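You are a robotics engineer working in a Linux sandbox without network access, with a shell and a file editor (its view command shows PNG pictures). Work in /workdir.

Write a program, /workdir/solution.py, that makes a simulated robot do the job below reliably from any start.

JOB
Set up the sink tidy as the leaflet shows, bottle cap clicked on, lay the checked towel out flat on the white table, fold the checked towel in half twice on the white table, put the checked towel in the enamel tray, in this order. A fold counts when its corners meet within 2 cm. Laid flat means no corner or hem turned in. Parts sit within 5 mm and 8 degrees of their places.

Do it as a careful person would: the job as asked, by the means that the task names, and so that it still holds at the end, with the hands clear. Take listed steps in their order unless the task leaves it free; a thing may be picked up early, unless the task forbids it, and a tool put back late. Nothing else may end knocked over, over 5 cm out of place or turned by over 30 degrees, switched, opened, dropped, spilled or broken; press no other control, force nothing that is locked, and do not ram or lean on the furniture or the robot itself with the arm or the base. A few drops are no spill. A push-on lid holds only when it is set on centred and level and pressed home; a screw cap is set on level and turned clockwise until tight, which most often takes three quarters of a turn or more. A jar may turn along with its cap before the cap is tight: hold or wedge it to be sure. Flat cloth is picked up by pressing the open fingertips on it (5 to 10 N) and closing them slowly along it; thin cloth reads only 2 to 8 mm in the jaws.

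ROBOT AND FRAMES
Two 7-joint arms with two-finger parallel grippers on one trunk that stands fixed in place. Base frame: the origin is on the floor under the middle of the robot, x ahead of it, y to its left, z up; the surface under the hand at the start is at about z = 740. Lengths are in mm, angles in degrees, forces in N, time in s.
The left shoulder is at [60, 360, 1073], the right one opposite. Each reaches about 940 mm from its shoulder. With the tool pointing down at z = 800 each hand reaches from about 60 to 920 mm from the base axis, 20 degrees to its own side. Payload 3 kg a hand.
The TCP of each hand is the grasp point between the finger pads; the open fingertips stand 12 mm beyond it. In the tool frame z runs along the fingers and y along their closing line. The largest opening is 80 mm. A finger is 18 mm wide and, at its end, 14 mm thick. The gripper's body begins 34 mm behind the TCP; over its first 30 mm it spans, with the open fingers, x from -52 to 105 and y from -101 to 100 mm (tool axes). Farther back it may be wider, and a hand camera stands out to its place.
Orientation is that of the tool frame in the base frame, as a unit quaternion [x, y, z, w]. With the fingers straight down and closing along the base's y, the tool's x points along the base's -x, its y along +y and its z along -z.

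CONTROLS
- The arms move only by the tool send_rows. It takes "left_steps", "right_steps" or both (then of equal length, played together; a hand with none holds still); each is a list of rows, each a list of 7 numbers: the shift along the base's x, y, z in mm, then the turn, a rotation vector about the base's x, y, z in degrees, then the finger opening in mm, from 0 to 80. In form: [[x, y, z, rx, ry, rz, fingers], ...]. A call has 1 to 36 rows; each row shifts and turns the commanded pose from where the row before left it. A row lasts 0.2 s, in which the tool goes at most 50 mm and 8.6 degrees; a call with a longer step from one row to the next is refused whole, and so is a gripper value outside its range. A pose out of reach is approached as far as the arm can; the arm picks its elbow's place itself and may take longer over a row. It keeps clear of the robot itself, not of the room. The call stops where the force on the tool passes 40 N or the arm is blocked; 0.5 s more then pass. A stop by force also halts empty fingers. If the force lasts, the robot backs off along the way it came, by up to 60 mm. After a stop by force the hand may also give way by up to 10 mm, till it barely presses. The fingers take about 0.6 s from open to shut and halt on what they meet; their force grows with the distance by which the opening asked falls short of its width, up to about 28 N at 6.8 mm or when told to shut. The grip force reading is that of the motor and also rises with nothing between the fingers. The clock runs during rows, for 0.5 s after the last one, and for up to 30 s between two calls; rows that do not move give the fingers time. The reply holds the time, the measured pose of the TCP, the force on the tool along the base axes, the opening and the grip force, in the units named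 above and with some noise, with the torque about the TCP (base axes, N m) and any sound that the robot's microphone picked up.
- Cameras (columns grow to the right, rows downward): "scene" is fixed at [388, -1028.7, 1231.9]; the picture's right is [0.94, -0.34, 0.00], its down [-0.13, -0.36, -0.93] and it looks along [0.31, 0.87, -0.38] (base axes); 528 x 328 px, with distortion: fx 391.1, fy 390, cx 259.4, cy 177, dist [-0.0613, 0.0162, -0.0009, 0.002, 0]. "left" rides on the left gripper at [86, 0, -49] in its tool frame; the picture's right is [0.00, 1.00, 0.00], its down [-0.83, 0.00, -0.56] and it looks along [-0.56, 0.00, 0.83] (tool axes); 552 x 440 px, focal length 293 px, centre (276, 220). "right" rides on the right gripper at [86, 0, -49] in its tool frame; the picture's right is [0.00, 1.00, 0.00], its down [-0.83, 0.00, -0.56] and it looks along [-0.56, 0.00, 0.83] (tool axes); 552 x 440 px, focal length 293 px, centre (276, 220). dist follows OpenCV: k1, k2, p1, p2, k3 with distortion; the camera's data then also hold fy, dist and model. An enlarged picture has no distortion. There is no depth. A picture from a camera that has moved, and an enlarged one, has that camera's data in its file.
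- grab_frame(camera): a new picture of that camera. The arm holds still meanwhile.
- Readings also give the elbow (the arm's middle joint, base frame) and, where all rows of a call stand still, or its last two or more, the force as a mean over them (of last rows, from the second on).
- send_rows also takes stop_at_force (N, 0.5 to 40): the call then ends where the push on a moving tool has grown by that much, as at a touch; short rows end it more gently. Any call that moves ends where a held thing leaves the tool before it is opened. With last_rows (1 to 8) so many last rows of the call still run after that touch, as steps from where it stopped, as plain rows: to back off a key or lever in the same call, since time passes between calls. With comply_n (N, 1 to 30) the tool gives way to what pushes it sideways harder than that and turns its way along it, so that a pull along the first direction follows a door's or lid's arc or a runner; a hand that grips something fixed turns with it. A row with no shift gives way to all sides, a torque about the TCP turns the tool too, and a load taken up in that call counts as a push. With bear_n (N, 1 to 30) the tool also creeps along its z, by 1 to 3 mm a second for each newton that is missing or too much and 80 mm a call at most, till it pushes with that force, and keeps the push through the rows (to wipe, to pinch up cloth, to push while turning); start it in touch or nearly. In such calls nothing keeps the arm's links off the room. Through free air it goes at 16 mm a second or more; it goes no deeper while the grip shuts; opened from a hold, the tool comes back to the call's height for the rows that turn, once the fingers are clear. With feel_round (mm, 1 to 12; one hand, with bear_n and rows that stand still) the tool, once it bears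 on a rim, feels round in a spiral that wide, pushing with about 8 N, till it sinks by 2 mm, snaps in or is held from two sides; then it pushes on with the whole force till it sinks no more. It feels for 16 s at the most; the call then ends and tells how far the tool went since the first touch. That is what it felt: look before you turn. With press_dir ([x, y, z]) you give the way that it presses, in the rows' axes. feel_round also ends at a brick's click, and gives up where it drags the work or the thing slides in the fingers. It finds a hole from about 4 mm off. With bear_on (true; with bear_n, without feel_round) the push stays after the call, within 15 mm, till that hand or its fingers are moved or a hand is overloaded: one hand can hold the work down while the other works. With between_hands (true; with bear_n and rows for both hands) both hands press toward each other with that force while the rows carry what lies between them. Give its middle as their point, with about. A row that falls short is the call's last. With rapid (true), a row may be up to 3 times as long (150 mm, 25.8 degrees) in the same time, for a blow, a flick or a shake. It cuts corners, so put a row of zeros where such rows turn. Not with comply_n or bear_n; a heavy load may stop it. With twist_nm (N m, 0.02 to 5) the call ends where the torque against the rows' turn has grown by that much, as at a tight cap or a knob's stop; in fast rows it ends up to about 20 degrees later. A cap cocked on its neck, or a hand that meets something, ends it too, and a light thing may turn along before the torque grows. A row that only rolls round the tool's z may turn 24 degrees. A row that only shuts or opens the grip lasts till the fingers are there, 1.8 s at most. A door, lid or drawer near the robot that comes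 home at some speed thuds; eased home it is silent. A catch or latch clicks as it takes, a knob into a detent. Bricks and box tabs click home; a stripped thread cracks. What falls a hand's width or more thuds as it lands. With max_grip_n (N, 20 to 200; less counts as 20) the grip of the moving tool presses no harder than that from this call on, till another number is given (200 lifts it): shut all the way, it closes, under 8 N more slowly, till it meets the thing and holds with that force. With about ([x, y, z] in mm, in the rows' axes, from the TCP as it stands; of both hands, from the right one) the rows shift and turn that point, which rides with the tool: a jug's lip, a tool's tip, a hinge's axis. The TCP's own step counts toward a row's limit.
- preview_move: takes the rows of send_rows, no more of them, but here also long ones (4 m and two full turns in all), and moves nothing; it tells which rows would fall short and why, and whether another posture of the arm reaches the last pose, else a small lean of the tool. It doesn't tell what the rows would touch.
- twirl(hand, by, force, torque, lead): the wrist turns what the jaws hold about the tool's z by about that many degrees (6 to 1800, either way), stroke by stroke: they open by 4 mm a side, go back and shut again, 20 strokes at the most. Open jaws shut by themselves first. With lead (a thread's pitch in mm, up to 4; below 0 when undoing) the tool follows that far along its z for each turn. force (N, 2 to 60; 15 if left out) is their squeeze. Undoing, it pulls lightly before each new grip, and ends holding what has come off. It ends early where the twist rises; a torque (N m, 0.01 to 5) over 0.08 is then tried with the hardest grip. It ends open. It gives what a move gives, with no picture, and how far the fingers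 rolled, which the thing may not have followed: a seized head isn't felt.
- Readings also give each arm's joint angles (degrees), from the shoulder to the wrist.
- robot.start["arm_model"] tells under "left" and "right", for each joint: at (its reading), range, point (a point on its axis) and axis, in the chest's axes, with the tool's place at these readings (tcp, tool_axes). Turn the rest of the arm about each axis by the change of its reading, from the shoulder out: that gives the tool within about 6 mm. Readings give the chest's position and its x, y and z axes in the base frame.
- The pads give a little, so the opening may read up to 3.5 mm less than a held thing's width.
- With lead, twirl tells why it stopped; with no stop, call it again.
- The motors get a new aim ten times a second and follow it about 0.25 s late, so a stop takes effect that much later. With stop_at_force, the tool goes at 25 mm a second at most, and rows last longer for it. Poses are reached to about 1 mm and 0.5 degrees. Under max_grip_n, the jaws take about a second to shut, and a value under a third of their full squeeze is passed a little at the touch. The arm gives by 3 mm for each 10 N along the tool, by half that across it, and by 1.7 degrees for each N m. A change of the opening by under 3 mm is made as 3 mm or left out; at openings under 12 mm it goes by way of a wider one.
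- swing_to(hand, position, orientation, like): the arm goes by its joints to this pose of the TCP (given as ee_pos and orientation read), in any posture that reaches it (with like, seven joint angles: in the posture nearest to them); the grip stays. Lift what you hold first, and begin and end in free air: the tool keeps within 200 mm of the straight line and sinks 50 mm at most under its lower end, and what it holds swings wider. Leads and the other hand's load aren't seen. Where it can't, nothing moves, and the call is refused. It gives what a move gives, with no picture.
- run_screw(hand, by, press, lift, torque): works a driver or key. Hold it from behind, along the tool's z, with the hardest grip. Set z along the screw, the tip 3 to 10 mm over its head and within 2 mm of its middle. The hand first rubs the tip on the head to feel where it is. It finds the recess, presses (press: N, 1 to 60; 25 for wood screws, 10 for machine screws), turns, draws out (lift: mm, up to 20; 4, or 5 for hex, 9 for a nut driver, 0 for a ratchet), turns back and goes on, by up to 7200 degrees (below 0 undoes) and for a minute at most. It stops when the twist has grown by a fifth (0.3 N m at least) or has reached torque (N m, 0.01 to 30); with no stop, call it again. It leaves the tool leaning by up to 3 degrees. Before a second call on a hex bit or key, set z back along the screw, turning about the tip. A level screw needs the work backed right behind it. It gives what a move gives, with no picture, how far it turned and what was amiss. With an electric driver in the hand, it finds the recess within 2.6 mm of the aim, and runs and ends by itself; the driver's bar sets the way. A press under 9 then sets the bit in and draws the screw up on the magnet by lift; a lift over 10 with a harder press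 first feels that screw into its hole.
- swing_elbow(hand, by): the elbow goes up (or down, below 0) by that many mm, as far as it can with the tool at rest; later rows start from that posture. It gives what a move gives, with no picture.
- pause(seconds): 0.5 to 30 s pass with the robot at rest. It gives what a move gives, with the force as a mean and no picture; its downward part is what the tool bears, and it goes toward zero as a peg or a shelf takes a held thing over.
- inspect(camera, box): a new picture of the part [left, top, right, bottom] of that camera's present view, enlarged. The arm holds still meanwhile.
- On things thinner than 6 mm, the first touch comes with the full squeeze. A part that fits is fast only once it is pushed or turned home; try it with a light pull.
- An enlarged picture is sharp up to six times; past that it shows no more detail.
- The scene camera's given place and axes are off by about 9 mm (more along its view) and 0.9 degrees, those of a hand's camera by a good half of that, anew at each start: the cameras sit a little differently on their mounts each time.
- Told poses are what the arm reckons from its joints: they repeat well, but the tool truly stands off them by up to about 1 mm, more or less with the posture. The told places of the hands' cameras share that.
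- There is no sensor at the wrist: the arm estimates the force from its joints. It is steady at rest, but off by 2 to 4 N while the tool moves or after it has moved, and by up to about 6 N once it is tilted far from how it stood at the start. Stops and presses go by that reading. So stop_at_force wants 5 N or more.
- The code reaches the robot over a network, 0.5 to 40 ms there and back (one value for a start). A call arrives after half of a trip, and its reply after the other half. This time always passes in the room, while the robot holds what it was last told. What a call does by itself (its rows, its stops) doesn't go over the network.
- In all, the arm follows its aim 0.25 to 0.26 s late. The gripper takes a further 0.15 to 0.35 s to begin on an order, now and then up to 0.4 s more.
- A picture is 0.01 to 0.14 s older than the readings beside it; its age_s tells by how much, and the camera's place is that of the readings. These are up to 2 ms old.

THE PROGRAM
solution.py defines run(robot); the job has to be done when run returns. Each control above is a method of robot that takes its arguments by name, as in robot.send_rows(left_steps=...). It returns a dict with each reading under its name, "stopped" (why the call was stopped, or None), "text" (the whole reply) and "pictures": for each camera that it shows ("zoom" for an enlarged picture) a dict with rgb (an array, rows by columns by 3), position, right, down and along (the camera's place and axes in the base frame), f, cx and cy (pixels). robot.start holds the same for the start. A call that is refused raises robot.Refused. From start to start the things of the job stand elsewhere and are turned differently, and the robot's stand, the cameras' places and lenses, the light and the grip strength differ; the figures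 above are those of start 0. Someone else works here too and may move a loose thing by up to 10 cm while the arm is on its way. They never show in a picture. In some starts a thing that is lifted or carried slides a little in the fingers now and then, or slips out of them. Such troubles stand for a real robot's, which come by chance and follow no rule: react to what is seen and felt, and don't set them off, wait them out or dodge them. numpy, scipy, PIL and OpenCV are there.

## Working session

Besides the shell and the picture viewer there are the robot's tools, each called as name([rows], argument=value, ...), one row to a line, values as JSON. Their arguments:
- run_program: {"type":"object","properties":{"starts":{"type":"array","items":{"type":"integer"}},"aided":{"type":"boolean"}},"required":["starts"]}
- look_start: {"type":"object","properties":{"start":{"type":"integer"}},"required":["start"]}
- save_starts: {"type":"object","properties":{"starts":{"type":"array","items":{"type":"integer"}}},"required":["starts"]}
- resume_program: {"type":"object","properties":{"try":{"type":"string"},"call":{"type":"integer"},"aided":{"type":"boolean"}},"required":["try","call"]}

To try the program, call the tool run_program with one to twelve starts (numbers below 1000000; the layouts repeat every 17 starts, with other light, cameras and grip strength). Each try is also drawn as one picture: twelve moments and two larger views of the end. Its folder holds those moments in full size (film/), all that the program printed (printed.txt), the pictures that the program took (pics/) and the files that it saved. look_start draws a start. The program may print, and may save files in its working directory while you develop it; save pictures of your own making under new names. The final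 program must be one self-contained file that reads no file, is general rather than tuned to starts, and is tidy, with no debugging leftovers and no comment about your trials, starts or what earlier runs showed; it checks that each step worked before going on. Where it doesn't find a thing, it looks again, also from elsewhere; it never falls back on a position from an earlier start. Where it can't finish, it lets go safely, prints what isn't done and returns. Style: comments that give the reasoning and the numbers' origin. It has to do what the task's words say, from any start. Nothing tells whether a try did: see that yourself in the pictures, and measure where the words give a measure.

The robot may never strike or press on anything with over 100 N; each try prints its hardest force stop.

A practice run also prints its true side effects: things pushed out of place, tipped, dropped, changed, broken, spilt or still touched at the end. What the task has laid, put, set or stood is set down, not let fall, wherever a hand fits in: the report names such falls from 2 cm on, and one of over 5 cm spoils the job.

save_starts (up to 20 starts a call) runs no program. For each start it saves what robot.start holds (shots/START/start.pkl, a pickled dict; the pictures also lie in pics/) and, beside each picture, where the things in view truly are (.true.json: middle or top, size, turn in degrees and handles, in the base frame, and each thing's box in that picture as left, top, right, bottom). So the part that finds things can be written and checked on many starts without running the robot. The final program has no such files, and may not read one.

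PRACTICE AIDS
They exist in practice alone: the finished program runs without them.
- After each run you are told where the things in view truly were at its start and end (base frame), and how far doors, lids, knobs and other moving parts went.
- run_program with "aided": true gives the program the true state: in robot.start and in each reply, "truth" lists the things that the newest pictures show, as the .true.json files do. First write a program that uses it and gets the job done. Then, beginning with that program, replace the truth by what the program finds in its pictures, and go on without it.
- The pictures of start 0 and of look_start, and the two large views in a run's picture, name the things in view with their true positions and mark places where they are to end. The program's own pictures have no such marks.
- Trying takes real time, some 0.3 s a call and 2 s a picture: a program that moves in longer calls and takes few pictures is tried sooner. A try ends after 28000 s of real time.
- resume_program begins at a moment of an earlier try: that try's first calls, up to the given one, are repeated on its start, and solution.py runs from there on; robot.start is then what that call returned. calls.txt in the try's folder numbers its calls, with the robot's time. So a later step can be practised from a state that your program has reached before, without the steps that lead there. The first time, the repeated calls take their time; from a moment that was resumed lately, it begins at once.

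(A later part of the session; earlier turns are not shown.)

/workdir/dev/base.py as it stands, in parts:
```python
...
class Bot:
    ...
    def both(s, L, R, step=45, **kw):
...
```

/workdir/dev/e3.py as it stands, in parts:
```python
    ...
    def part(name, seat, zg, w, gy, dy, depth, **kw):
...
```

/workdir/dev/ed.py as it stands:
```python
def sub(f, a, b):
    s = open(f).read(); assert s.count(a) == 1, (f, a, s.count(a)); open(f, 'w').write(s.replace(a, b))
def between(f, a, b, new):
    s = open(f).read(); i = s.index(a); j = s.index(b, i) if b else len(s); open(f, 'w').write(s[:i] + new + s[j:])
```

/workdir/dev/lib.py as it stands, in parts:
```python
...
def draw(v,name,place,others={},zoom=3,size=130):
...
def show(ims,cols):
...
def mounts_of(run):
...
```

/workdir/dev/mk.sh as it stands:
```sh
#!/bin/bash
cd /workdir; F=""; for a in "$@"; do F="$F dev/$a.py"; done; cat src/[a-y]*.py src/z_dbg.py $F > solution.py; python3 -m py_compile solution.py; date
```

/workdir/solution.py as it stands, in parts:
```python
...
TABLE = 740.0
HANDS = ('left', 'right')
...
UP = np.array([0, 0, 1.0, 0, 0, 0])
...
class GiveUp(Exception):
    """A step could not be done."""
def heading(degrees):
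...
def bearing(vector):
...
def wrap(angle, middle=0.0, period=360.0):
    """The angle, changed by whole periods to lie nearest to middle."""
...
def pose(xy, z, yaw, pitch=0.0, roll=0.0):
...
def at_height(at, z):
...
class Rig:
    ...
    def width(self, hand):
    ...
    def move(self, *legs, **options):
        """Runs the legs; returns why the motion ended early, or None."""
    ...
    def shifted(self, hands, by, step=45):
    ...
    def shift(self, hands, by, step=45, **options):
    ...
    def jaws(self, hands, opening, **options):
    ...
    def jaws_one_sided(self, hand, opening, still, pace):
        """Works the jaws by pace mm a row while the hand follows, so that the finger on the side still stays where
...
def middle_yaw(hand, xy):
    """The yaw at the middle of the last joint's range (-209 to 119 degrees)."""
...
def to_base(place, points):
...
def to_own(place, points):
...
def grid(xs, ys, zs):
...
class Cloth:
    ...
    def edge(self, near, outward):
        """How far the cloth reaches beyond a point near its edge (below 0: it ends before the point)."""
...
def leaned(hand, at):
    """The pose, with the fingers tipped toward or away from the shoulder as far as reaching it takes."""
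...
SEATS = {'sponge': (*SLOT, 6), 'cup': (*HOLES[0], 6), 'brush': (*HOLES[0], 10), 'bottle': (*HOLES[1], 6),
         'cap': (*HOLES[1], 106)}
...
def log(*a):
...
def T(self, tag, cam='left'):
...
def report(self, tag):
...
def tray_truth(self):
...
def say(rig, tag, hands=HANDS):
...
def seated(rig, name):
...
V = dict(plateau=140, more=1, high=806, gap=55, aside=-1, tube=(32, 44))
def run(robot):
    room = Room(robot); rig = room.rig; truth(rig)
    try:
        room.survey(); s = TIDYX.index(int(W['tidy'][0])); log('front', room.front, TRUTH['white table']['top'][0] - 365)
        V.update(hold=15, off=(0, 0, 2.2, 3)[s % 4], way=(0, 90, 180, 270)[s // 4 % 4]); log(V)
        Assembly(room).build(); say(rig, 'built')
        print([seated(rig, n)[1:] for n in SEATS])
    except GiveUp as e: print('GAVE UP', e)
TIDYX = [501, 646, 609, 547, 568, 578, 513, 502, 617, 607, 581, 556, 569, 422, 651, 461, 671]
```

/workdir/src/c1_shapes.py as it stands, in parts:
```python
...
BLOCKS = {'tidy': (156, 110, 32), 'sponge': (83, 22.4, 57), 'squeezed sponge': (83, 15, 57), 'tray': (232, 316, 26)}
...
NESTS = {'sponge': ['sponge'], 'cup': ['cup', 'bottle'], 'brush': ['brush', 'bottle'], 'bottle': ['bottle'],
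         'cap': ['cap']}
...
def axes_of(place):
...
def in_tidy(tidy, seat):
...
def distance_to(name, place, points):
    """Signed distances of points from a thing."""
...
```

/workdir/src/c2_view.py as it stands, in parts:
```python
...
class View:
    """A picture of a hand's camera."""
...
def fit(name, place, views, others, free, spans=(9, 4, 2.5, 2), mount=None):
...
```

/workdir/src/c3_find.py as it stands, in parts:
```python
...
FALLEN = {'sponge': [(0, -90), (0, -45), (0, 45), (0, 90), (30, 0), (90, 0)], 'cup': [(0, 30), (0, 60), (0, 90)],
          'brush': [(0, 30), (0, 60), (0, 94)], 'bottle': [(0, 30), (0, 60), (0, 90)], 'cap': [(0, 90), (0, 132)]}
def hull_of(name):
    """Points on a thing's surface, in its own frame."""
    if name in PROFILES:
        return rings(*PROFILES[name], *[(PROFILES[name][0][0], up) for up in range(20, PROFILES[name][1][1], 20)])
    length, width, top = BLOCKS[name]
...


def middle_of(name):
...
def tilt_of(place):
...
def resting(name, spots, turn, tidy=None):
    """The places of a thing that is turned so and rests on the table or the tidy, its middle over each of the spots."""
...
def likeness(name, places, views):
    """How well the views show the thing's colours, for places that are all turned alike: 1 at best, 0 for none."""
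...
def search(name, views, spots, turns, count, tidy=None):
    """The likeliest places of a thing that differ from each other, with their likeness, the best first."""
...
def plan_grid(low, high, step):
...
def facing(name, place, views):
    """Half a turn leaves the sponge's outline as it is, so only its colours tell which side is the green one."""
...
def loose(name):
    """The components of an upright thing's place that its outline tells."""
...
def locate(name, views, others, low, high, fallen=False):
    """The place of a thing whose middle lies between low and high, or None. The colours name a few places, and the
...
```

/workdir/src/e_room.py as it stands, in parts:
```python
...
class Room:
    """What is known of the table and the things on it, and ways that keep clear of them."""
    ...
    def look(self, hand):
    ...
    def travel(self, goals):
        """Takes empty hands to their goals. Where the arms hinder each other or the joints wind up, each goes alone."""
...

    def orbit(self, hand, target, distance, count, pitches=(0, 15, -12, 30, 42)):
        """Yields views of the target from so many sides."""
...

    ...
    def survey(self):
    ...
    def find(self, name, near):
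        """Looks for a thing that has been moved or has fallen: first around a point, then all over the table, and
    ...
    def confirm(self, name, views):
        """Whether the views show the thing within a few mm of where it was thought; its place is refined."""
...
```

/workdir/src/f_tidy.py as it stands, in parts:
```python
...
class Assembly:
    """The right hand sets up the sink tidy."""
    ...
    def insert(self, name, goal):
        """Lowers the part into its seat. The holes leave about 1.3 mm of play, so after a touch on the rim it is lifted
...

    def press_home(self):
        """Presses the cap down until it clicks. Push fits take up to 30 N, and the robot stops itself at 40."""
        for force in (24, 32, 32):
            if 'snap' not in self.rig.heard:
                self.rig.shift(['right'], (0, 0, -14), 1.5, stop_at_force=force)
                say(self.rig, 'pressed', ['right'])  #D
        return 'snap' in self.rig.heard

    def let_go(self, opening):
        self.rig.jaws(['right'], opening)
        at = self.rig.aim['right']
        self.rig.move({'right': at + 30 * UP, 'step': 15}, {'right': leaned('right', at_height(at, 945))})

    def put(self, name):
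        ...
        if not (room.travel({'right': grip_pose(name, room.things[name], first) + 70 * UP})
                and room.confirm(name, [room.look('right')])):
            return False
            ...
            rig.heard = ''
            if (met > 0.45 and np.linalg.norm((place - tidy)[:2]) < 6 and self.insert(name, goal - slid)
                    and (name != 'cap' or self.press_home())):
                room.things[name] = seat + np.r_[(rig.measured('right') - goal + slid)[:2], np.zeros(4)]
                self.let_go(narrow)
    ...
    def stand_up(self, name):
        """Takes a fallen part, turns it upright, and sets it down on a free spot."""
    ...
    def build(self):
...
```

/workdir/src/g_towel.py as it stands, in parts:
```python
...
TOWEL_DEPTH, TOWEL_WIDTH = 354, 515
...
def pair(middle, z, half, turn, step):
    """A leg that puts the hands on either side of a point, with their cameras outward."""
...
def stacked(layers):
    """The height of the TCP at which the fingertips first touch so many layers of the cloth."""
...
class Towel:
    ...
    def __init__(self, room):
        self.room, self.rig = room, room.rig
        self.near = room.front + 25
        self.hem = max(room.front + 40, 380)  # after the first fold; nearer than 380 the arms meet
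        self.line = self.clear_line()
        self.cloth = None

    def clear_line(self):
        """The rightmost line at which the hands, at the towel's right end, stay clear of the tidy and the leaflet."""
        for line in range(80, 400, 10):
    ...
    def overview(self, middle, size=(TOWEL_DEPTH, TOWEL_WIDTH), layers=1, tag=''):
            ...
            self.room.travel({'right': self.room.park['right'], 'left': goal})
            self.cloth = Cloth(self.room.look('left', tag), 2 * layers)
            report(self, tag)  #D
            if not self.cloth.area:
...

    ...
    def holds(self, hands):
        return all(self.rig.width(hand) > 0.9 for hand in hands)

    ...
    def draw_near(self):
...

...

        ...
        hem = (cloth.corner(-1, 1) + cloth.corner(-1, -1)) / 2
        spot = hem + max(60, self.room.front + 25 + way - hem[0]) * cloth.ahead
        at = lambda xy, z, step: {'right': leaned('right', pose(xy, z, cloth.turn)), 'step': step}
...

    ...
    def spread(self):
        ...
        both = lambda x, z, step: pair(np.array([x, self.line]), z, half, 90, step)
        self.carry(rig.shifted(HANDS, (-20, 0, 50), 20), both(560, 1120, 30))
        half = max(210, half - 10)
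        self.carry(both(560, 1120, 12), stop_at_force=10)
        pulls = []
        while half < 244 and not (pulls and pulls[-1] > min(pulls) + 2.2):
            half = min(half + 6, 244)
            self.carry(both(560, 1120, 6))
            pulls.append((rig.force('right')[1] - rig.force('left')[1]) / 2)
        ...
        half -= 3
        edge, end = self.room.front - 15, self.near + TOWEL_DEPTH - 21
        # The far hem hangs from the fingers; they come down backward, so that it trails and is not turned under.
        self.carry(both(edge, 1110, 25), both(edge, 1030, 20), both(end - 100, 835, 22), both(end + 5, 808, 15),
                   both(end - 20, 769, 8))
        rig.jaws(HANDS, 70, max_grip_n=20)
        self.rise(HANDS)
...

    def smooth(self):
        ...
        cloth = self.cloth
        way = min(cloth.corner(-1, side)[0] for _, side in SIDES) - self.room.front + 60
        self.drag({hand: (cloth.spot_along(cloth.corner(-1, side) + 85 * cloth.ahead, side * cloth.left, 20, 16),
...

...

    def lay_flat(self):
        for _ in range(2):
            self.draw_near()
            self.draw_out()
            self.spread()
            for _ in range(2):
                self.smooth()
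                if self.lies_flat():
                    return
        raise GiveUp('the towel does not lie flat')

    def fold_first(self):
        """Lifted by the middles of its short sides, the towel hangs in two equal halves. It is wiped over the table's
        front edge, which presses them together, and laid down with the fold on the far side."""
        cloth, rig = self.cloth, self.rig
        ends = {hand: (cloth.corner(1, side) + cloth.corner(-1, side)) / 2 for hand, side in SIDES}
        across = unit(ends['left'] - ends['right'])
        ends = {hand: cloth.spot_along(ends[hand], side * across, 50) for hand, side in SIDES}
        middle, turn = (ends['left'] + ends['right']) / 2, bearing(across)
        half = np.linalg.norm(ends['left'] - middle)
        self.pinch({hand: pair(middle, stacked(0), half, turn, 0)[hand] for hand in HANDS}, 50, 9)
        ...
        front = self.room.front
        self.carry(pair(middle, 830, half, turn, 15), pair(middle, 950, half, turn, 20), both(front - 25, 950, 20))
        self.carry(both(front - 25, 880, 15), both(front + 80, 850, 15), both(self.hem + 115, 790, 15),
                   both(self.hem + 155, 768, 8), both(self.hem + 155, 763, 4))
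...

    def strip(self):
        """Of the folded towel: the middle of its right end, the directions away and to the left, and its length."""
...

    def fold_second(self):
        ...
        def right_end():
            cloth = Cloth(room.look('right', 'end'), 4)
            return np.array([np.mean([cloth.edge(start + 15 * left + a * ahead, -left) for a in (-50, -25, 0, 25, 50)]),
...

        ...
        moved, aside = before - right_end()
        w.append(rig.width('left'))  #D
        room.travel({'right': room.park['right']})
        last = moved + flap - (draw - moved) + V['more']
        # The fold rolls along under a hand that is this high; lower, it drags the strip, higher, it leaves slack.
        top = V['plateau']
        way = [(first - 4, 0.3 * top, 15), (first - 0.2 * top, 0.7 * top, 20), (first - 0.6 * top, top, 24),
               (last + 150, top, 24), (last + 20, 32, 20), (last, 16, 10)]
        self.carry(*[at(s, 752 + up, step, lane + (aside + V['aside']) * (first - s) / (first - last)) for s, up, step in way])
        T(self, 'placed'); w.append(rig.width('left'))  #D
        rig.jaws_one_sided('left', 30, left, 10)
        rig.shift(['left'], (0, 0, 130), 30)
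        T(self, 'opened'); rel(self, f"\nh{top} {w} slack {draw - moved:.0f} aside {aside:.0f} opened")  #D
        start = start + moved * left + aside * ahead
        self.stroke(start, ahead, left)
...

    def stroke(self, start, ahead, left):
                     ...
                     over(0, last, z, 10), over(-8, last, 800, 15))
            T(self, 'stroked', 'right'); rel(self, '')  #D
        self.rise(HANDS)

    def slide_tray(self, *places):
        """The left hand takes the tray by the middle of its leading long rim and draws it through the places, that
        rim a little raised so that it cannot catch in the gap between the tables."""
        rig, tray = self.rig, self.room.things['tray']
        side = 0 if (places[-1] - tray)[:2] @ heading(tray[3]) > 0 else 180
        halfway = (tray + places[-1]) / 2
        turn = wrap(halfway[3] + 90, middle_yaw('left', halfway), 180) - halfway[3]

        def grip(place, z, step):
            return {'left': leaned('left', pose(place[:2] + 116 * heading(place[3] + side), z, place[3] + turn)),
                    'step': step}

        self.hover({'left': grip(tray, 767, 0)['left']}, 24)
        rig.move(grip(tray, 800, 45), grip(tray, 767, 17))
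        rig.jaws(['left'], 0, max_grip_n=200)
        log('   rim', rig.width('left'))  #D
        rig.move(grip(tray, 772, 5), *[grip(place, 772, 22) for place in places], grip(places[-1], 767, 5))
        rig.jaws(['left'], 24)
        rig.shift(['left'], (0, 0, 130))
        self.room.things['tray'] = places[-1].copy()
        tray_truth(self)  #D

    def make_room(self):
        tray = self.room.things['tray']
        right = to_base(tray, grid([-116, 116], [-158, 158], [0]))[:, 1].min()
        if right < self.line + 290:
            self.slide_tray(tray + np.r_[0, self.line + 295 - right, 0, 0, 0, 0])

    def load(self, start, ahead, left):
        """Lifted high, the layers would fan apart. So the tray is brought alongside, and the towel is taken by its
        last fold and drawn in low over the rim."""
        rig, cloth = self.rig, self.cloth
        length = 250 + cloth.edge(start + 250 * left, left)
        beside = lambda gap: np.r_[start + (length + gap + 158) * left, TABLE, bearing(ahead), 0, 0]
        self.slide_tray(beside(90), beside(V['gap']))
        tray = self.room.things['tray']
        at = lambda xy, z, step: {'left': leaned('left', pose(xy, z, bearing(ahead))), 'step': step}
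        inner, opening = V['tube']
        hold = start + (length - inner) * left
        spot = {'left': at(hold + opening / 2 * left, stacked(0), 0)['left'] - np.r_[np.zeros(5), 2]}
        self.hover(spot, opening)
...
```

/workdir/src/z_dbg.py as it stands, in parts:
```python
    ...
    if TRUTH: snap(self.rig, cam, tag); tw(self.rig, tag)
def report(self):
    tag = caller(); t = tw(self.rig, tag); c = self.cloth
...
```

```bash
cd /workdir; cat > /tmp/e.py <<'E'
exec(open('dev/ed.py').read())
import re
f='src/f_tidy.py'
between(f,"    def press_home","    def let_go",'''    def press_home(self):
        """Presses the cap down until it clicks. Push fits take up to 30 N, and the robot stops itself at 40."""
        for force in (24, 32, 32):
            self.rig.shift(['right'], (0, 0, -14), 1.5, stop_at_force=force)
            say(self.rig, 'pressed', ['right'])  #D
            if 'snap' in self.rig.heard:
                return
        log('   NO SNAP'); print('NO SNAP'); return  #D
        raise GiveUp('the cap does not click')

''')
sub(f,"""            if (met > 0.45 and np.linalg.norm((place - tidy)[:2]) < 6 and self.insert(name, goal - slid)
                    and (name != 'cap' or self.press_home())):
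""","""            if met > 0.45 and np.linalg.norm((place - tidy)[:2]) < 6 and self.insert(name, goal - slid):
                if name == 'cap':
                    self.press_home()
""")
f='src/g_towel.py'
s=open(f).read()
s=re.sub(r", tag='\w*'","",s).replace("self.room.look('left', tag)","self.room.look('left')").replace("report(self, tag)","report(self)").replace("room.look('right', 'end')","room.look('right')")
open(f,'w').write(s)
sub(f,"room.front + 25\n        self.hem = max(room.front + 40, 380)","room.front + 30\n        self.hem = max(room.front + 45, 380)")
sub(f,"self.room.front + 25 + way - hem[0]","self.near + way - hem[0]")
sub(f,"return all(self.rig.width(hand) > 0.9 for hand in hands)","return all(0.9 < self.rig.width(hand) < 24 for hand in hands)")
sub(f,'''        self.carry(rig.shifted(HANDS, (-20, 0, 50), 20), both(560, 1120, 30))
        half = max(210, half - 10)
        self.carry(both(560, 1120, 12), stop_at_force=10)
''','''        rig.move(rig.shifted(HANDS, (-20, 0, 50), 20), both(560, 1120, 30))
        half = max(210, half - 10)
        rig.move(both(560, 1120, 12), stop_at_force=10)
''')
sub(f,"            self.carry(both(560, 1120, 6))","            rig.move(both(560, 1120, 6))")
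sub(f,"self.room.front - 15, self.near","self.room.front - 10, self.near")
sub(f,'''        self.carry(both(edge, 1110, 25), both(edge, 1030, 20), both(end - 100, 835, 22), both(end + 5, 808, 15),
                   both(end - 20, 769, 8))
''','''        # Should a corner slip, the towel is laid down all the same, and the look at it calls for another round.
        way = [both(edge, 1110, 25), both(edge, 1030, 20), both(end - 100, 835, 22), both(end + 5, 808, 15),
               both(end - 20, 769, 8)]
        if rig.move(*way):
            rig.move(*[leg for leg in way if leg['left'][2] < rig.aim['left'][2]])
''')
sub(f,"- self.room.front + 60","- self.room.front + 55")
between(f,"    def lay_flat","    def fold_first",'''    def lay_flat(self):
        for _ in range(3):
            try:
                self.draw_near()
                self.draw_out()
                self.spread()
            except Slip:
                self.start_anew()
                continue
            for _ in range(2 if self.cloth.area > 0.7 * TOWEL_DEPTH * TOWEL_WIDTH else 0):
                self.smooth()
                if self.lies_flat():
                    return
        raise GiveUp('the towel does not lie flat')

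    def start_anew(self, layers=1):
        self.room.withdraw()
        self.overview(self.cloth.middle, self.cloth.size + 120, layers)

''')
sub(f,"both(front - 25, 950, 20))","both(front - 20, 950, 20))")
sub(f,"both(front - 25, 880, 15), both(front + 80, 850, 15)","both(front - 20, 880, 15), both(front + 85, 850, 15)")
sub(f,"    def strip(self):",'''    def has_size(self, depth, width, within):
        """Corners that miss each other by some amount add half of it to the folded towel's size."""
        log('   size', self.cloth.size.round(), depth, width)  #D
        return np.abs(self.cloth.size - [depth, width]).max() < within

    def strip(self):''')
sub(f,"(draw - moved) + V['more']","(draw - moved) + 1")
sub(f,"top = V['plateau']","top = 140")
sub(f,"(aside + V['aside'])","(aside - 4)")
sub(f,"""        T(self, 'placed'); w.append(rig.width('left'))  #D
""","""        w.append(rig.width('left'))  #D
        # A thick pinch is a loose roll, which opens to its full length. A thinner one is crimped, and stays shorter.
        further = np.interp(rig.width('left'), (5.2, 5.6, 9.5, 11), (6, 15, 15, 0))
        self.carry(at(last - further, 768, 8, lane + aside - 4))
        T(self, 'placed')  #D
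""")
sub(f,"""T(self, 'opened'); rel(self, f"\\nh{top} {w} slack {draw - moved:.0f} aside {aside:.0f} opened")""","""T(self, 'opened'); rel(self, f"{w} slack {draw - moved:.0f} aside {aside:.0f} opened"); print('w', w[-1], end=' ')""")
sub(f,"            T(self, 'stroked', 'right'); rel(self, '')  #D\n","")
sub(f,"""        self.overview(start + 128 * left, (230, 320), 4)
        return start, ahead, left
""","""        self.overview(start + 128 * left, (230, 320), 4)
        self.packet = start, ahead, left
""")
sub(f,"        self.cloth = None\n","        self.cloth = None\n        self.packet = None  # folded twice: the middle of its open end, and the directions away and to the left\n        self.tray_home = room.things['tray'].copy()\n")
between(f,"    def slide_tray",None,'''    def slide_tray(self, *places):
        """The left hand takes the tray by the middle of its leading long rim and draws it through the places, that
        rim a little raised so that it cannot catch in the gap between the tables."""
        rig, room = self.rig, self.room

        def grip(place, z, step):
            return {'left': leaned('left', pose(place[:2] + 116 * heading(place[3] + side), z, place[3] + turn)),
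                    'step': step}

        def seen():
            if room.confirm('tray', [room.look('left')]):
                return True
            room.find('tray', room.things['tray'][:2])
            return False

        for _ in range(4):
            tray = room.things['tray']
            tray[3] = wrap(tray[3], places[-1][3], 180)
            side = 0 if (places[-1] - tray)[:2] @ heading(tray[3]) > 0 else 180
            halfway = (tray + places[-1]) / 2
            turn = wrap(halfway[3] + 90, middle_yaw('left', halfway), 180) - halfway[3]
            self.hover({'left': grip(tray, 767, 0)['left']}, 24)
            if not seen():
                continue
            tray = room.things['tray']
            if not rig.move(grip(tray, 800, 45), grip(tray, 767, 17)):
                rig.jaws(['left'], 0, max_grip_n=200)
                log('   rim', rig.width('left'))  #D
                if self.holds(['left']) and not rig.move(grip(tray, 772, 5), *[grip(place, 772, 22) for place in places]):
                    rig.move(grip(places[-1], 767, 5))
                    room.things['tray'] = places[-1].copy()
                rig.jaws(['left'], 24)
            rig.shift(['left'], (0, 0, 130))
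            seen()
            tray_truth(self)  #D
            miss = room.things['tray'] - places[-1]
            if np.linalg.norm(miss[:2]) < 10 and abs(wrap(miss[3], 0, 180)) < 5:
                return
            places = places[-1:]
        raise GiveUp('the tray cannot be slid')

    def make_room(self):
        tray = self.room.things['tray']
        right = to_base(tray, grid([-116, 116], [-158, 158], [0]))[:, 1].min()
        if right < self.line + 290:
            self.slide_tray(tray + np.r_[0, self.line + 295 - right, 0, 0, 0, 0])

    def load(self):
        """Lifted high, the layers would fan apart. So the tray is brought alongside, and the towel is taken by its
        last fold and drawn in low over the rim."""
        rig = self.rig
        start, ahead, left = self.packet
        length = 250 + self.cloth.edge(start + 250 * left, left)
        turn = wrap(bearing(ahead), self.tray_home[3], 180)
        self.slide_tray(*[np.r_[start + (length + gap + 158) * left, TABLE, turn, 0, 0] for gap in (90, 55)])
        tray = self.room.things['tray']
        at = lambda xy, z, step: {'left': leaned('left', pose(xy, z, bearing(ahead))), 'step': step}
        # The less is gathered, the less the layers shift; more is taken only if the fold does not stay in the jaws.
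        for inner, opening in ((16, 30), (22, 34), (30, 42)):
            hold = start + (length - inner) * left
            spot = {'left': at(hold + opening / 2 * left, stacked(0), 0)['left'] - np.r_[np.zeros(5), 2]}
            self.hover(spot, opening)
            self.bear(spot, 8, 2)
            rig.jaws_one_sided('left', 0, -left, 6)
            log('   tube', inner, rig.width('left'))  #D
            if not rig.move(at(hold + 5 * left, 790, 10)) and self.holds(['left']):
                break
            self.room.withdraw()
            self.overview(start + 128 * left, (230, 320), 4)
            length = 250 + self.cloth.edge(start + 250 * left, left)
        else:
            raise GiveUp('the folded towel cannot be picked up')
        end = tray[:2] + (length / 2 - inner + 20) * left
        self.carry(at(hold + 25 * left, 806, 10), at(end - 60 * left, 806, 16), at(end, 776, 10))
        log('   dragged', rig.width('left'))  #D
        rig.jaws(['left'], 30)
        self.rise(['left'], (*(12 * left), 4))
        self.overview(tray[:2], (270, 360), 5)

    def fold_twice(self):
        self.fold_first()
        self.has_size(TOWEL_DEPTH / 2, TOWEL_WIDTH, 16)
        self.fold_second()
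        self.has_size(TOWEL_DEPTH / 2, TOWEL_WIDTH / 2, 16)

    def put_in_tray(self):
        self.load()
        self.slide_tray(self.tray_home)
        tray = self.room.things['tray']
        cloth = self.overview(tray[:2], (330, 400), 5)
        log('   in tray', np.abs(to_own(tray, np.c_[cloth.outline, np.zeros(len(cloth.outline))])).max(axis=0)[:2].round())  #D
''')
f='src/e_room.py'
sub(f,"    def orbit(",'''    def withdraw(self):
        """What is still held is lowered till it touches; then the jaws open, and the hands go up and aside."""
        rig = self.rig
        holding = [hand for hand in HANDS if rig.grip[hand] == 0 and rig.width(hand) > 0.9]
        if holding:
            rig.move({**{hand: at_height(rig.aim[hand], TABLE + 24) for hand in holding}, 'step': 10}, stop_at_force=8)
        rig.jaws(HANDS, 76, max_grip_n=200)
        rig.move({hand: at_height(rig.aim[hand], max(rig.aim[hand][2], 900)) for hand in HANDS})
        self.travel(self.park)

    def orbit(''')
open('src/h_run.py','w').write('''

def run(robot):
    room = Room(robot)
    to_do = ['setting up the sink tidy', 'laying the towel flat', 'folding it twice', 'putting it in the tray']
    try:
        room.survey()
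        Assembly(room).build()
        say(room.rig, 'built'); print([seated(room.rig, n)[1:] for n in SEATS])  #D
        to_do.pop(0)
        towel = Towel(room)
        towel.make_room()
        towel.overview(room.towel, (420, 330))
        for step in (towel.lay_flat, towel.fold_twice, towel.put_in_tray):
            step()
            to_do.pop(0)
    except (GiveUp, robot.Refused) as trouble:
        print(f'Not done: {", ".join(to_do)}; {trouble}.')
        log('GAVE UP', trouble)  #D
    room.withdraw()
''')
E
python3 /tmp/e.py; dev/mk.sh; python3 -m pyflakes solution.py 2>/dev/null | head; grep -n "V\[" solution.py; sed -n '/def fold_second/,/def stroke/p' src/g_towel.py
```

```text
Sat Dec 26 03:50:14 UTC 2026
    def fold_second(self):
        """The left hand carries the strip's left end over to the right one. The inner finger pins both layers while
        the outer one gathers them. How much that takes in varies, so the strip is first drawn taut: what its right
        end then lags behind the hand is slack that the pinch has missed."""
        rig, room = self.rig, self.room
        start, ahead, left, length = self.strip()
        log('   strip', start, round(bearing(ahead), 1), length)  #D
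        flap, draw, lane = 50, 36, -8

        def at(s, z, step, aside=lane):
            return {'left': leaned('left', pose(start + s * left + aside * ahead, z, bearing(ahead))), 'step': step}

        def right_end():
            cloth = Cloth(room.look('right'), 4)
            return np.array([np.mean([cloth.edge(start + 15 * left + a * ahead, -left) for a in (-50, -25, 0, 25, 50)]),
                             np.mean([cloth.edge(start + s * left - 88 * ahead, -ahead) for s in (55, 65, 75)])])

        spot = {'left': at(length - flap / 2 + 4, stacked(0), 0)['left'] - np.r_[np.zeros(5), 2]}
        watch = viewpoint('right', np.r_[start + 30 * left, TABLE], 330, bearing(left), (0, 12, -12), room.things)
        self.hover(spot, flap + 8, right=watch)
        before = right_end()
        self.bear(spot, 10)
        rig.jaws_one_sided('left', 0, -left, 6)
        w = [rig.width('left')]; T(self, 'shut')  #D
        first = length - flap + draw
        self.carry(at(length - flap + 4, 766, 7), at(first, 766, 8))
        moved, aside = before - right_end()
        w.append(rig.width('left'))  #D
        room.travel({'right': room.park['right']})
        last = moved + flap - (draw - moved) + 1
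        # The fold rolls along under a hand that is this high; lower, it drags the strip, higher, it leaves slack.
        top = 140
        way = [(first - 4, 0.3 * top, 15), (first - 0.2 * top, 0.7 * top, 20), (first - 0.6 * top, top, 24),
               (last + 150, top, 24), (last + 20, 32, 20), (last, 16, 10)]
        self.carry(*[at(s, 752 + up, step, lane + (aside - 4) * (first - s) / (first - last)) for s, up, step in way])
        w.append(rig.width('left'))  #D
        # A thick pinch is a loose roll, which opens to its full length. A thinner one is crimped, and stays shorter.
        further = np.interp(rig.width('left'), (5.2, 5.6, 9.5, 11), (6, 15, 15, 0))
        self.carry(at(last - further, 768, 8, lane + aside - 4))
        T(self, 'placed')  #D
        rig.jaws_one_sided('left', 30, left, 10)
        rig.shift(['left'], (0, 0, 130), 30)
        T(self, 'opened'); rel(self, f"{w} slack {draw - moved:.0f} aside {aside:.0f} opened"); print('w', w[-1], end=' ')  #D
        start = start + moved * left + aside * ahead
        self.stroke(start, ahead, left)
        self.overview(start + 128 * left, (230, 320), 4)
        self.packet = start, ahead, left

    def stroke(self, start, ahead, left):
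```

```bash
cd /workdir; cat > dev/x2.py <<'E'
exec(open('dev/lib.py').read())
def log(*a): print(*a)
W={}
run='runs/052_start38'; M=mounts_of(run)
V=load(run+'/03[1-3]_find.pkl',M); T={}; [T.update(v.T) for v in load(run+'/*.pkl',M)[:33]]
t=V[0].truth['pot brush']; print({k:t[k] for k in t if k!='box'})
others={k:v for k,v in T.items() if k!='brush'}
near=np.array([583,-469.]); t0=time.time()
p=locate('brush',V,others,near-170,near+170,True); print(p, p is not None and (tilt_of(p), to_base(p,middle_of('brush'))), time.time()-t0)
if p is not None: show([draw(v,'brush',p,others) for v in V],3)
E
python3 dev/x2.py; ls runs/050_start3/pics | tail -12; grep -n tray runs/050_start3/log.txt; cat runs/050_start3/pics/$(ls runs/050_start3/pics | grep json | tail -1) | head -c 600
```

```text
runs/052_start38 tray 4 err [-0.11 -0.28  0.3 ] q 0.87 mount [-2.18  0.49  0.54  0.46 -0.24 -0.11] 0.2
runs/052_start38 tidy 4 err [ 0.74 -0.51  0.53] q 0.98 mount [-1.67  1.52  0.57 -0.32 -0.11 -0.03] 0.6
{'name': 'pot brush', 'centre': [600.0, -462.0, 787.0], 'size': [42.0, 42.0, 101.0], 'yaw': 125.0, 'tilt': 48, 'foot_top_z': [732.0, 842.0]}
    brush [601.0, -492.0, 746.0, 196.0, 1.0, 29.0] 0.43 0.61
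    brush [585.0, -491.0, 736.0, 152.0, 3.0, 34.0] 0.38 0.42
    brush [622.0, -390.0, 791.0, 344.0, 23.0, 91.0] 0.31 0.42
    brush [604.0, -504.0, 774.0, 195.0, -2.0, 98.0] 0.42 0.46
    brush [582.0, -492.0, 804.0, 144.0, -46.0, 101.0] 0.28 0.38
    brush [584.0, -481.0, 748.0, 102.0, -1.0, 31.0] 0.32 0.3
    brush [636.0, -422.0, 809.0, 283.0, -10.0, 92.0] 0.32 0.28
    brush [614.0, -425.0, 774.0, 356.0, -19.0, 19.0] 0.39 0.38
    brush [551.0, -349.0, 750.0, -89.0, 0.0, 0.0] 0.4 0.2
    brush [549.0, -419.0, 746.0, -89.0, 0.0, 0.0] 0.4 0.33
[ 601.22 -492.19  745.61  195.53    1.18   29.32] (np.float64(29.3425079729521), array([ 593.73, -468.61,  789.63])) 2.8126893043518066
159_right.json
159_right.png
164_left.json
164_left.png
172_left.json
172_left.png
179_left.json
179_left.png
181_left.json
181_left.png
187_left.json
187_left.png
5:   tray [685.0, 672.0, 740.0, -90.0, 0.0, 0.0] [685.0, 671.0, 740.0, -90.0, 0.0, 0.0]
45:   tray [542.0, 468.0, 740.0, 0.0, 0.0, 0.0] [543.0, 469.0, 740.0, -0.0, 0.0, 0.0]
{"position": [551.5, 468.8, 1096.0], "right": [0.001, -1.0, 0.0016], "down": [-0.9782, -0.0007, 0.2073], "along": [-0.2073, -0.0019, -0.9782], "f": 292.6, "cx": 276.0, "cy": 220.0, "age_s": 0.028}
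```

View /workdir/tmp/a.png

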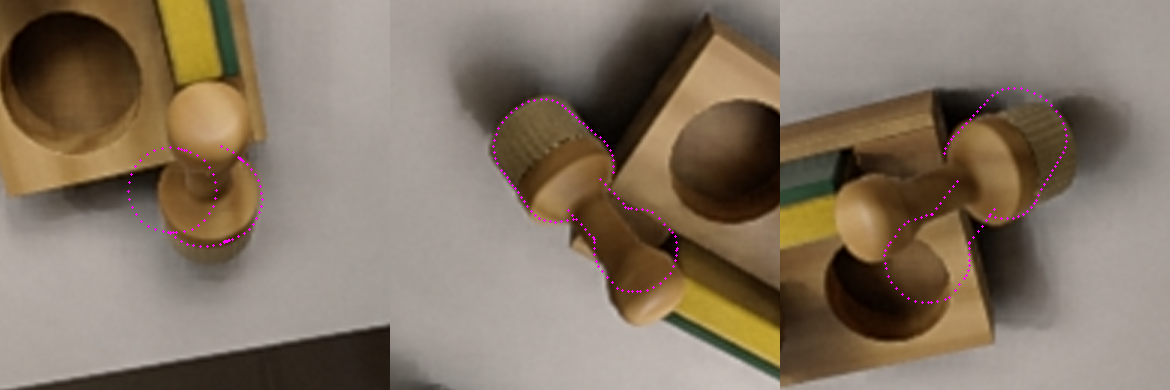

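```bash
cd /workdir; cat > /tmp/e.py <<'E'
exec(open('dev/ed.py').read())
f='src/c3_find.py'
between(f,"def locate(","def locate_leaflet",'''def rated(name, place, views, others, free, granted=0):
    """A fit, after its merit: how well the colours and the edges agree with it. Above 1 it is the thing."""
    place, met = fit(name, place, views, others, free)
    place = facing(name, place, views)
    return max(likeness(name, place[None], views)[0], granted) + met - (met < 0.5) / 2, place


def tumbled(name, place, views, others):
    """Fits a part that may lie in any way. A fit finds only the nearest match, so it is begun again and again from
    the best place so far, tipped at random about a point of the part. Under 9 degrees of tilt the part stands."""
    merit, place = rated(name, place, views, others, range(6))
    chance = np.random.default_rng(0)
    for _ in range(24):
        pivot = to_base(place, chance.uniform(0, 2) * middle_of(name))
        tip = Rotation.from_rotvec(chance.normal(0, 14, 3), degrees=True)
        turn = (tip * Rotation.from_matrix(axes_of(place))).as_euler('ZYX', degrees=True)
        trial = np.r_[pivot + tip.apply(place[:3] - pivot), turn]
        merit, place = max((merit, place), rated(name, trial, views, others, range(6)), key=lambda pair: pair[0])
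    if tilt_of(place) < 9:
        return rated(name, np.r_[place[:4], 0, 0], views, others, (*loose(name), 2))
    return merit - 0.1, place  # a fit that is free to tilt always meets a little more


def locate(name, views, others, low, high, fallen=False):
    """The place of a thing whose middle lies between low and high, or None. The colours name a few places, and the
    edges decide between them. A part that may have fallen is also sought lying, leaning, and on or in the tidy."""
    tidy = others['tidy'] if fallen else None
    spots = plan_grid(low, high, {'tidy': 10, 'tray': 16, 'sponge': 6}.get(name, 7 if fallen else 4))
    for other, place in others.items():
        if not (fallen and other == 'tidy'):
            spots = spots[distance_to(other, place, np.c_[spots, np.full(len(spots), TABLE + 15)]) > 8]
    if not len(spots):
        return None

    def guesses(rests, count):
        turns = [(yaw, *rest) for rest in rests for yaw in (range(0, 360, 15) if name in BLOCKS or any(rest) else [0])]
        return [place for place, like in search(name, views, spots, np.array(turns, float), count, tidy) if like > 0.2]

    fits = [rated(name, place, views, others, loose(name)) for place in guesses([(0, 0)], 4)]
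    if fallen:
        # In the tidy most of a part's colour is hidden, so it is taken for granted.
        fits += [rated(name, in_tidy(tidy, seat), views, others, loose(name), 0.4) for seat in NESTS[name]]
        lying = [rated(name, place, views, others, range(6)) for place in guesses(FALLEN[name], 12)]
        fits += [tumbled(name, place, views, others) for _, place in sorted(lying, key=lambda pair: pair[0])[-3:]]
    merit, place = max(fits + [(1.0, None)], key=lambda pair: pair[0])
    log('   ', name, *[f'{m:.2f} {p.round().astype(int).tolist()}' for m, p in sorted(fits, key=lambda pair: -pair[0])[:3]])  #D
    return place


''')
E
python3 /tmp/e.py; python3 dev/x2.py; cat > dev/x3.py <<'E'
exec(open('dev/lib.py').read())
L=[]
def log(*a): L.append(a)
W={}
for run in sorted(glob.glob('runs/05[12]_start*')):
    so=sys.stdout; sys.stdout=open('/dev/null','w'); M=mounts_of(run); sys.stdout=so
    V=[v for v in load(run+'/0[01]*_survey.pkl',M)[:8]+load(run+'/*_tidy_orbit.pkl',M) if v.hand=='right']
    T={}; [T.update(v.T) for v in V]
    things={k:T[k] for k in ('tidy','leaflet')}; out=[]
    low,high=np.array([T['leaflet'][0]-520,-600]),np.array([T['leaflet'][0]+50,100])
    for n in ('bottle','sponge','brush','cap','cup'):
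        p=locate(n,V,things,low,high)
        if p is None: out.append(n+' NONE'); continue
        things[n]=p; e=np.linalg.norm((p-T[n])[:2]); ye=abs(wrap(p[3]-T[n][3])) if n=='sponge' else 0
        out.append(f"{n[:3]} {e:.1f} {L[-1][2][:4]}"+(f' YAW {ye:.0f}' if ye>5 else ''))
    print(run[-2:],*out,sep=' | ')
E
time python3 dev/x3.py
```

```text
{'name': 'pot brush', 'centre': [600.0, -462.0, 787.0], 'size': [42.0, 42.0, 101.0], 'yaw': 125.0, 'tilt': 48, 'foot_top_z': [732.0, 842.0]}
    brush 1.39 [595, -499, 754, 150, 22, 43] 1.05 [598, -494, 749, -172, -4, 34] 0.87 [603, -502, 780, -172, -14, 113]
[ 594.85 -498.63  753.78  149.53   22.48   42.9 ] (np.float64(47.40070326880976), array([ 600.09, -461.83,  787.97])) 10.664398908615112Traceback (most recent call last):
  File "/workdir/dev/x3.py", line 12, in <module>
    p=locate(n,V,things,low,high)
  File "c3_find", line 184, in locate
  File "c3_find", line 182, in guesses
  File "c3_find", line 84, in search
  File "c3_find", line 57, in resting
  File "c3_find", line 47, in middle_of
  File "c3_find", line 41, in hull_of
TypeError: 'float' object cannot be interpreted as an integer

real	0m0.389s
user	0m0.514s
sys	0m0.065s
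```

```bash
cd /workdir; sed -i 's/for up in range(20, PROFILES/for up in np.arange(20, PROFILES/' src/c3_find.py; time python3 dev/x3.py
```

```text
17 | bot 1.4 1.58 | spo 1.9 1.63 | bru 1.0 1.75 | cap 1.1 1.87 | cup 1.4 1.46
18 | bot 1.3 1.63 | spo 2.5 1.64 | bru 1.2 1.69 | cap 1.7 1.80 | cup 3.1 1.43
19 | bot 1.0 1.66 | spo 1.3 1.60 | bru 0.9 1.73 | cap 0.6 1.87 | cup 1.4 1.50
20 | bot 0.8 1.69 | spo 0.2 1.39 | bru 0.2 1.67 | cap 1.0 1.73 | cup 1.2 1.38
21 | bot 1.8 1.60 | spo 0.4 1.76 | bru 1.0 1.77 | cap 1.7 1.89 | cup 1.6 1.55
22 | bot 0.8 1.60 | spo 0.9 1.53 | bru 1.6 1.73 | cap 1.6 1.71 | cup 2.4 1.46
23 | bot 1.5 1.67 | spo 1.9 1.84 | bru 2.7 1.65 | cap 2.4 1.81 | cup 2.6 1.49
24 | bot 1.0 1.55 | spo 0.4 1.77 | bru 1.0 1.61 | cap 0.2 1.87 | cup 1.5 1.55
25 | bot 2.9 1.33 | spo 2.1 1.35 | bru 1.3 1.77 | cap 1.2 1.70 | cup 1.3 1.36
26 | bot 1.1 1.59 | spo 1.6 1.70 | bru 1.2 1.77 | cap 2.0 1.79 | cup 1.0 1.51Traceback (most recent call last):
  File "/workdir/dev/x3.py", line 9, in <module>
    things={k:T[k] for k in ('tidy','leaflet')}; out=[]
              ~^^^
KeyError: 'leaflet'

real	0m58.701s
user	1m0.187s
sys	0m1.500s
```

```bash
cd /workdir; sed -i "s/    things={k:T\[k\] for k in ('tidy','leaflet')}; out=\[\]/    if 'leaflet' not in T or int(run[-2:])<27: continue\n    things={k:T[k] for k in ('tidy','leaflet')}; out=[]/" dev/x3.py; python3 dev/x3.py &
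cat > dev/x4.py <<'E'
exec(open('dev/lib.py').read())
import json,re
def log(*a): print(*a)
W={}; ims=[]
for run in sorted(glob.glob('runs/050_start*')):
    so=sys.stdout; sys.stdout=open('/dev/null','w'); M=mounts_of(run); sys.stdout=so
    trays=[np.array(eval(l.split('tray ')[1].split('] [')[0]+']')) for l in open(run+'/log.txt') if l.startswith('   tray')]
    J=[(f,json.load(open(f))) for f in sorted(glob.glob(run+'/pics/*_left.json'))]
    J=[(f,j) for f,j in J if 935<j['position'][2]<960 and j['position'][1]>250][-3:]
    for f,j in J:
        j['rgb']=cv2.imread(f[:-4]+'png')[:,:,::-1]; v=View(j,24,M['left'])
        t=trays[-1]
        if np.linalg.norm(t[:2]-j['position'][:2])>190 : continue
        p,met=fit('tray',t+[4,-4,0,2,0,0],[v],{},(0,1,3),(12,5,2.5,2))
        print(f[9:],(p-t)[[0,1,3]].round(1),round(met,2)); ims.append(draw(v,'tray',p,zoom=0.5,size=700))
show(ims,4)
E
python3 dev/x4.py; wait
```

```text
start0/pics/155_left.json [-2.2 -0.6  1.7] 0.67
start10/pics/164_left.json [-0.8 -0.7  1.5] 0.79
start11/pics/172_left.json [0.  2.  0.2] 1.0
start12/pics/150_left.json [-1.4  1.  -0.7] 0.96
start13/pics/025_left.json [-1.6 -1.7 -0.2] 0.9
start16/pics/175_left.json [1.4 2.6 1. ] 0.86
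start2/pics/171_left.json [1.2 0.8 1.2] 0.88
start3/pics/172_left.json [-0.7 -0.1 -0.6] 0.92
start4/pics/144_left.json [ 0.3 -1.9  1.1] 0.76
start5/pics/159_left.json [ 0.2 -0.7  1.1] 0.91
start6/pics/175_left.json [-1.3 -0.1 -0.2] 0.87
start9/pics/144_left.json [1.3 0.1 1.9] 0.83
28 | bot 1.2 1.51 | spo 2.0 1.78 | bru 0.1 1.65 | cap 0.7 1.90 | cup 0.8 1.58
29 | bot 2.8 1.28 | spo 3.7 1.27 | bru 4.3 1.46 | cap 3.7 1.66 | cup 1.9 1.32
30 | bot 2.4 1.04 | spo 1.0 1.35 | bru 2.4 1.61 | cap 0.8 1.67 | cup 0.7 1.27
31 | bot 2.8 1.23 | spo 0.6 1.16 | brush NONE | cap 3.8 1.32 | cup NONE
32 | bot 0.5 1.60 | spo 0.6 1.54 | bru 1.3 1.73 | cap 1.0 1.82 | cup 1.9 1.46
33 | bot 2.2 1.25 | spo 3.3 1.45 | bru 3.3 1.53 | cap 3.1 1.67 | cup 4.1 1.27
34 | bot 0.9 1.39 | spo 1.0 1.37 | bru 1.4 1.55 | cap 1.3 1.49 | cup 1.5 1.24
35 | bot 2.4 1.50 | spo 3.9 1.44 | bru 1.8 1.53 | cap 2.0 1.70 | cup 2.5 1.33
36 | bot 0.3 1.55 | spo 0.4 1.62 | bru 0.3 1.63 | cap 1.0 1.76 | cup 1.4 1.46
37 | bot 0.7 1.58 | spo 1.2 1.26 | bru 3.0 1.48 | cap 2.1 1.54 | cup 1.8 1.28
38 | bot 1.8 1.56 | spo 1.6 1.19 YAW 6 | bru 1.4 1.76 | cap 1.1 1.84 | cup 0.8 1.49
39 | bot 0.7 1.47 | spo 1.8 1.23 | bru 1.6 1.51 | cap 2.0 1.64 | cup 2.7 1.36
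40 | bot 1.8 1.45 | spo 3.1 1.51 | bru 5.7 1.39 | cap 3.3 1.52 | cup 3.4 1.32
```

```bash
cd /workdir; cat > dev/x5.py <<'E'
import pickle,time,glob
for f in sorted(glob.glob('src/[a-g]*.py')): exec(compile(open(f).read(),f,'exec'))
np.set_printoptions(precision=0,suppress=True,linewidth=170)
def log(*a): pass
L=pickle.load(open('tmp/layouts.pkl','rb')); print(type(L), list(L)[:3] if isinstance(L,dict) else len(L)); l0=L[0]; print(type(l0), l0 if not isinstance(l0,dict) else list(l0))
E
python3 dev/x5.py
```

```text
<class 'dict'> [0, 10, 13]
<class 'dict'> ['T', 'F', 'towel', 'table']
```

```bash
cd /workdir; cat > dev/x5.py <<'E'
import pickle,time,glob
for f in sorted(glob.glob('src/[a-g]*.py')): exec(compile(open(f).read(),f,'exec'))
np.set_printoptions(precision=0,suppress=True,linewidth=170)
LOG=[]
def log(*a): LOG.append(a)
L=pickle.load(open('tmp/layouts.pkl','rb')); print(L[0]['table'], L[0]['F'])
class FR:
    def reaches(s,*a): raise StopIteration
rng=np.random.default_rng(1)
for name,rests in FALLEN.items():
  for rest in rests:
    ok=0;n=0;ex=None;t0=time.time();ms=[]
    for s in range(0,17,2):
        room=Room.__new__(Room); room.things={k:v.copy() for k,v in L[s]['T'].items()}; room.front=L[s]['F']-5; room.right=-610; room.rig=FR()
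        a,b=room.things[name][:2],room.things['tidy'][:2]
        for k in range(30):
            xy=a+(b-a)*rng.uniform(0,0.7)+rng.normal(0,25,2)
            p=resting(name,xy[None],np.array([rng.uniform(0,360),*rest]),room.things['tidy'])[0]
            if min(distance_to(o,q,to_base(p,hull_of(name))).min() for o,q in room.others(name).items())>-0.5: break
        room.things[name]=p; A=Assembly(room); n+=1
        try: A.stand_up(name)
        except StopIteration: ok+=1; ex=LOG[-1]; ms.append(ex[-1])
        except GiveUp: pass
    print(name,rest,ok,n,ms,round((time.time()-t0)/n,1),ex and ex[3:5])
E
python3 dev/x5.py
```

```text
[675.0, 70.0, 740.0] 310.0
sponge (0, -90) 6 9 [83, 86, 88, 94, 85, 89] 0.2 ([718.0, -328.0, 775.0, 194.0, -15.0, 0.0], [725.0, -240.0, 796.0, 164.0, 75.0, 0.0])
sponge (0, -45) 5 9 [84, 87, 92, 89, 90] 0.2 ([667.0, -310.0, 777.0, 62.0, -15.0, 0.0], [665.0, -240.0, 796.0, 92.0, 75.0, 0.0])
sponge (0, 45) 7 9 [87, 84, 82, 89, 90, 86, 85] 0.2 ([604.0, -314.0, 809.0, 161.0, -25.0, 0.0], [615.0, -510.0, 796.0, 161.0, 65.0, 0.0])
sponge (0, 90) 2 9 [90, 84] 0.1 ([540.0, -190.0, 757.0, -74.0, -25.0, 0.0], [545.0, -210.0, 796.0, 76.0, 65.0, 0.0])
sponge (30, 0) 9 9 [90, 88, 90, 90, 94, 91, 85, 89, 83] 0.3 ([603.0, -237.0, 812.0, 63.0, 25.0, 0.0], [615.0, -480.0, 795.0, 63.0, 55.0, 0.0])
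sponge (90, 0) 7 9 [92, 90, 78, 81, 93, 84, 87] 0.2 ([690.0, -287.0, 804.0, 38.0, -25.0, 0.0], [695.0, -210.0, 782.0, 98.0, 65.0, 0.0])
cup (0, 30) 9 9 [85, 91, 95, 87, 94, 84, 90, 91, 93] 0.3 ([347.0, -228.0, 794.0, 71.0, 10.0, 0.0], [375.0, -210.0, 788.0, 71.0, 40.0, 0.0])
cup (0, 60) 7 9 [85, 93, 87, 93, 93, 92, 91] 0.2 ([369.0, -247.0, 786.0, 20.0, 0.0, 0.0], [375.0, -240.0, 788.0, 80.0, 60.0, 0.0])
cup (0, 90) 5 9 [77, 92, 81, 93, 85] 0.2 ([596.0, -267.0, 797.0, 161.0, -25.0, 0.0], [405.0, -210.0, 788.0, 161.0, 65.0, 0.0])
brush (0, 30) 6 9 [92, 87, 94, 88, 84, 91] 0.2 ([544.0, -356.0, 806.0, -25.0, 30.0, 0.0], [525.0, -360.0, 806.0, -55.0, 60.0, 0.0])
brush (0, 60) 7 9 [90, 94, 87, 90, 90, 91, 87] 0.2 ([611.0, -346.0, 821.0, -15.0, 0.0, 0.0], [555.0, -390.0, 806.0, -75.0, 60.0, 0.0])
brush (0, 94) 2 9 [84, 88] 0.1 ([714.0, -431.0, 758.0, 165.0, -25.0, 0.0], [855.0, -450.0, 806.0, 165.0, 69.0, 0.0])
bottle (0, 30) 7 9 [86, 94, 87, 94, 91, 85, 89] 0.2 ([608.0, -268.0, 815.0, 124.0, 30.0, 0.0], [525.0, -240.0, 812.0, 154.0, 60.0, 0.0])
bottle (0, 60) 9 9 [86, 81, 95, 90, 94, 93, 90, 87, 87] 0.2 ([605.0, -342.0, 830.0, -6.0, 0.0, 0.0], [525.0, -240.0, 812.0, -36.0, 60.0, 0.0])
bottle (0, 90) 5 9 [89, 83, 91, 86, 86] 0.1 ([631.0, -319.0, 797.0, 91.0, -30.0, 0.0], [495.0, -270.0, 812.0, 61.0, 60.0, 0.0])
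cap (0, 90) 2 9 [82, 85] 0.1 ([689.0, -379.0, 757.0, -61.0, -5.0, 0.0], [685.0, -540.0, 760.0, -91.0, 57.0, 0.0])
cap (0, 132) 2 9 [82, 86] 0.1 ([747.0, -357.0, 757.0, -114.0, -15.0, 0.0], [745.0, -540.0, 758.0, -114.0, 47.0, 0.0])
```

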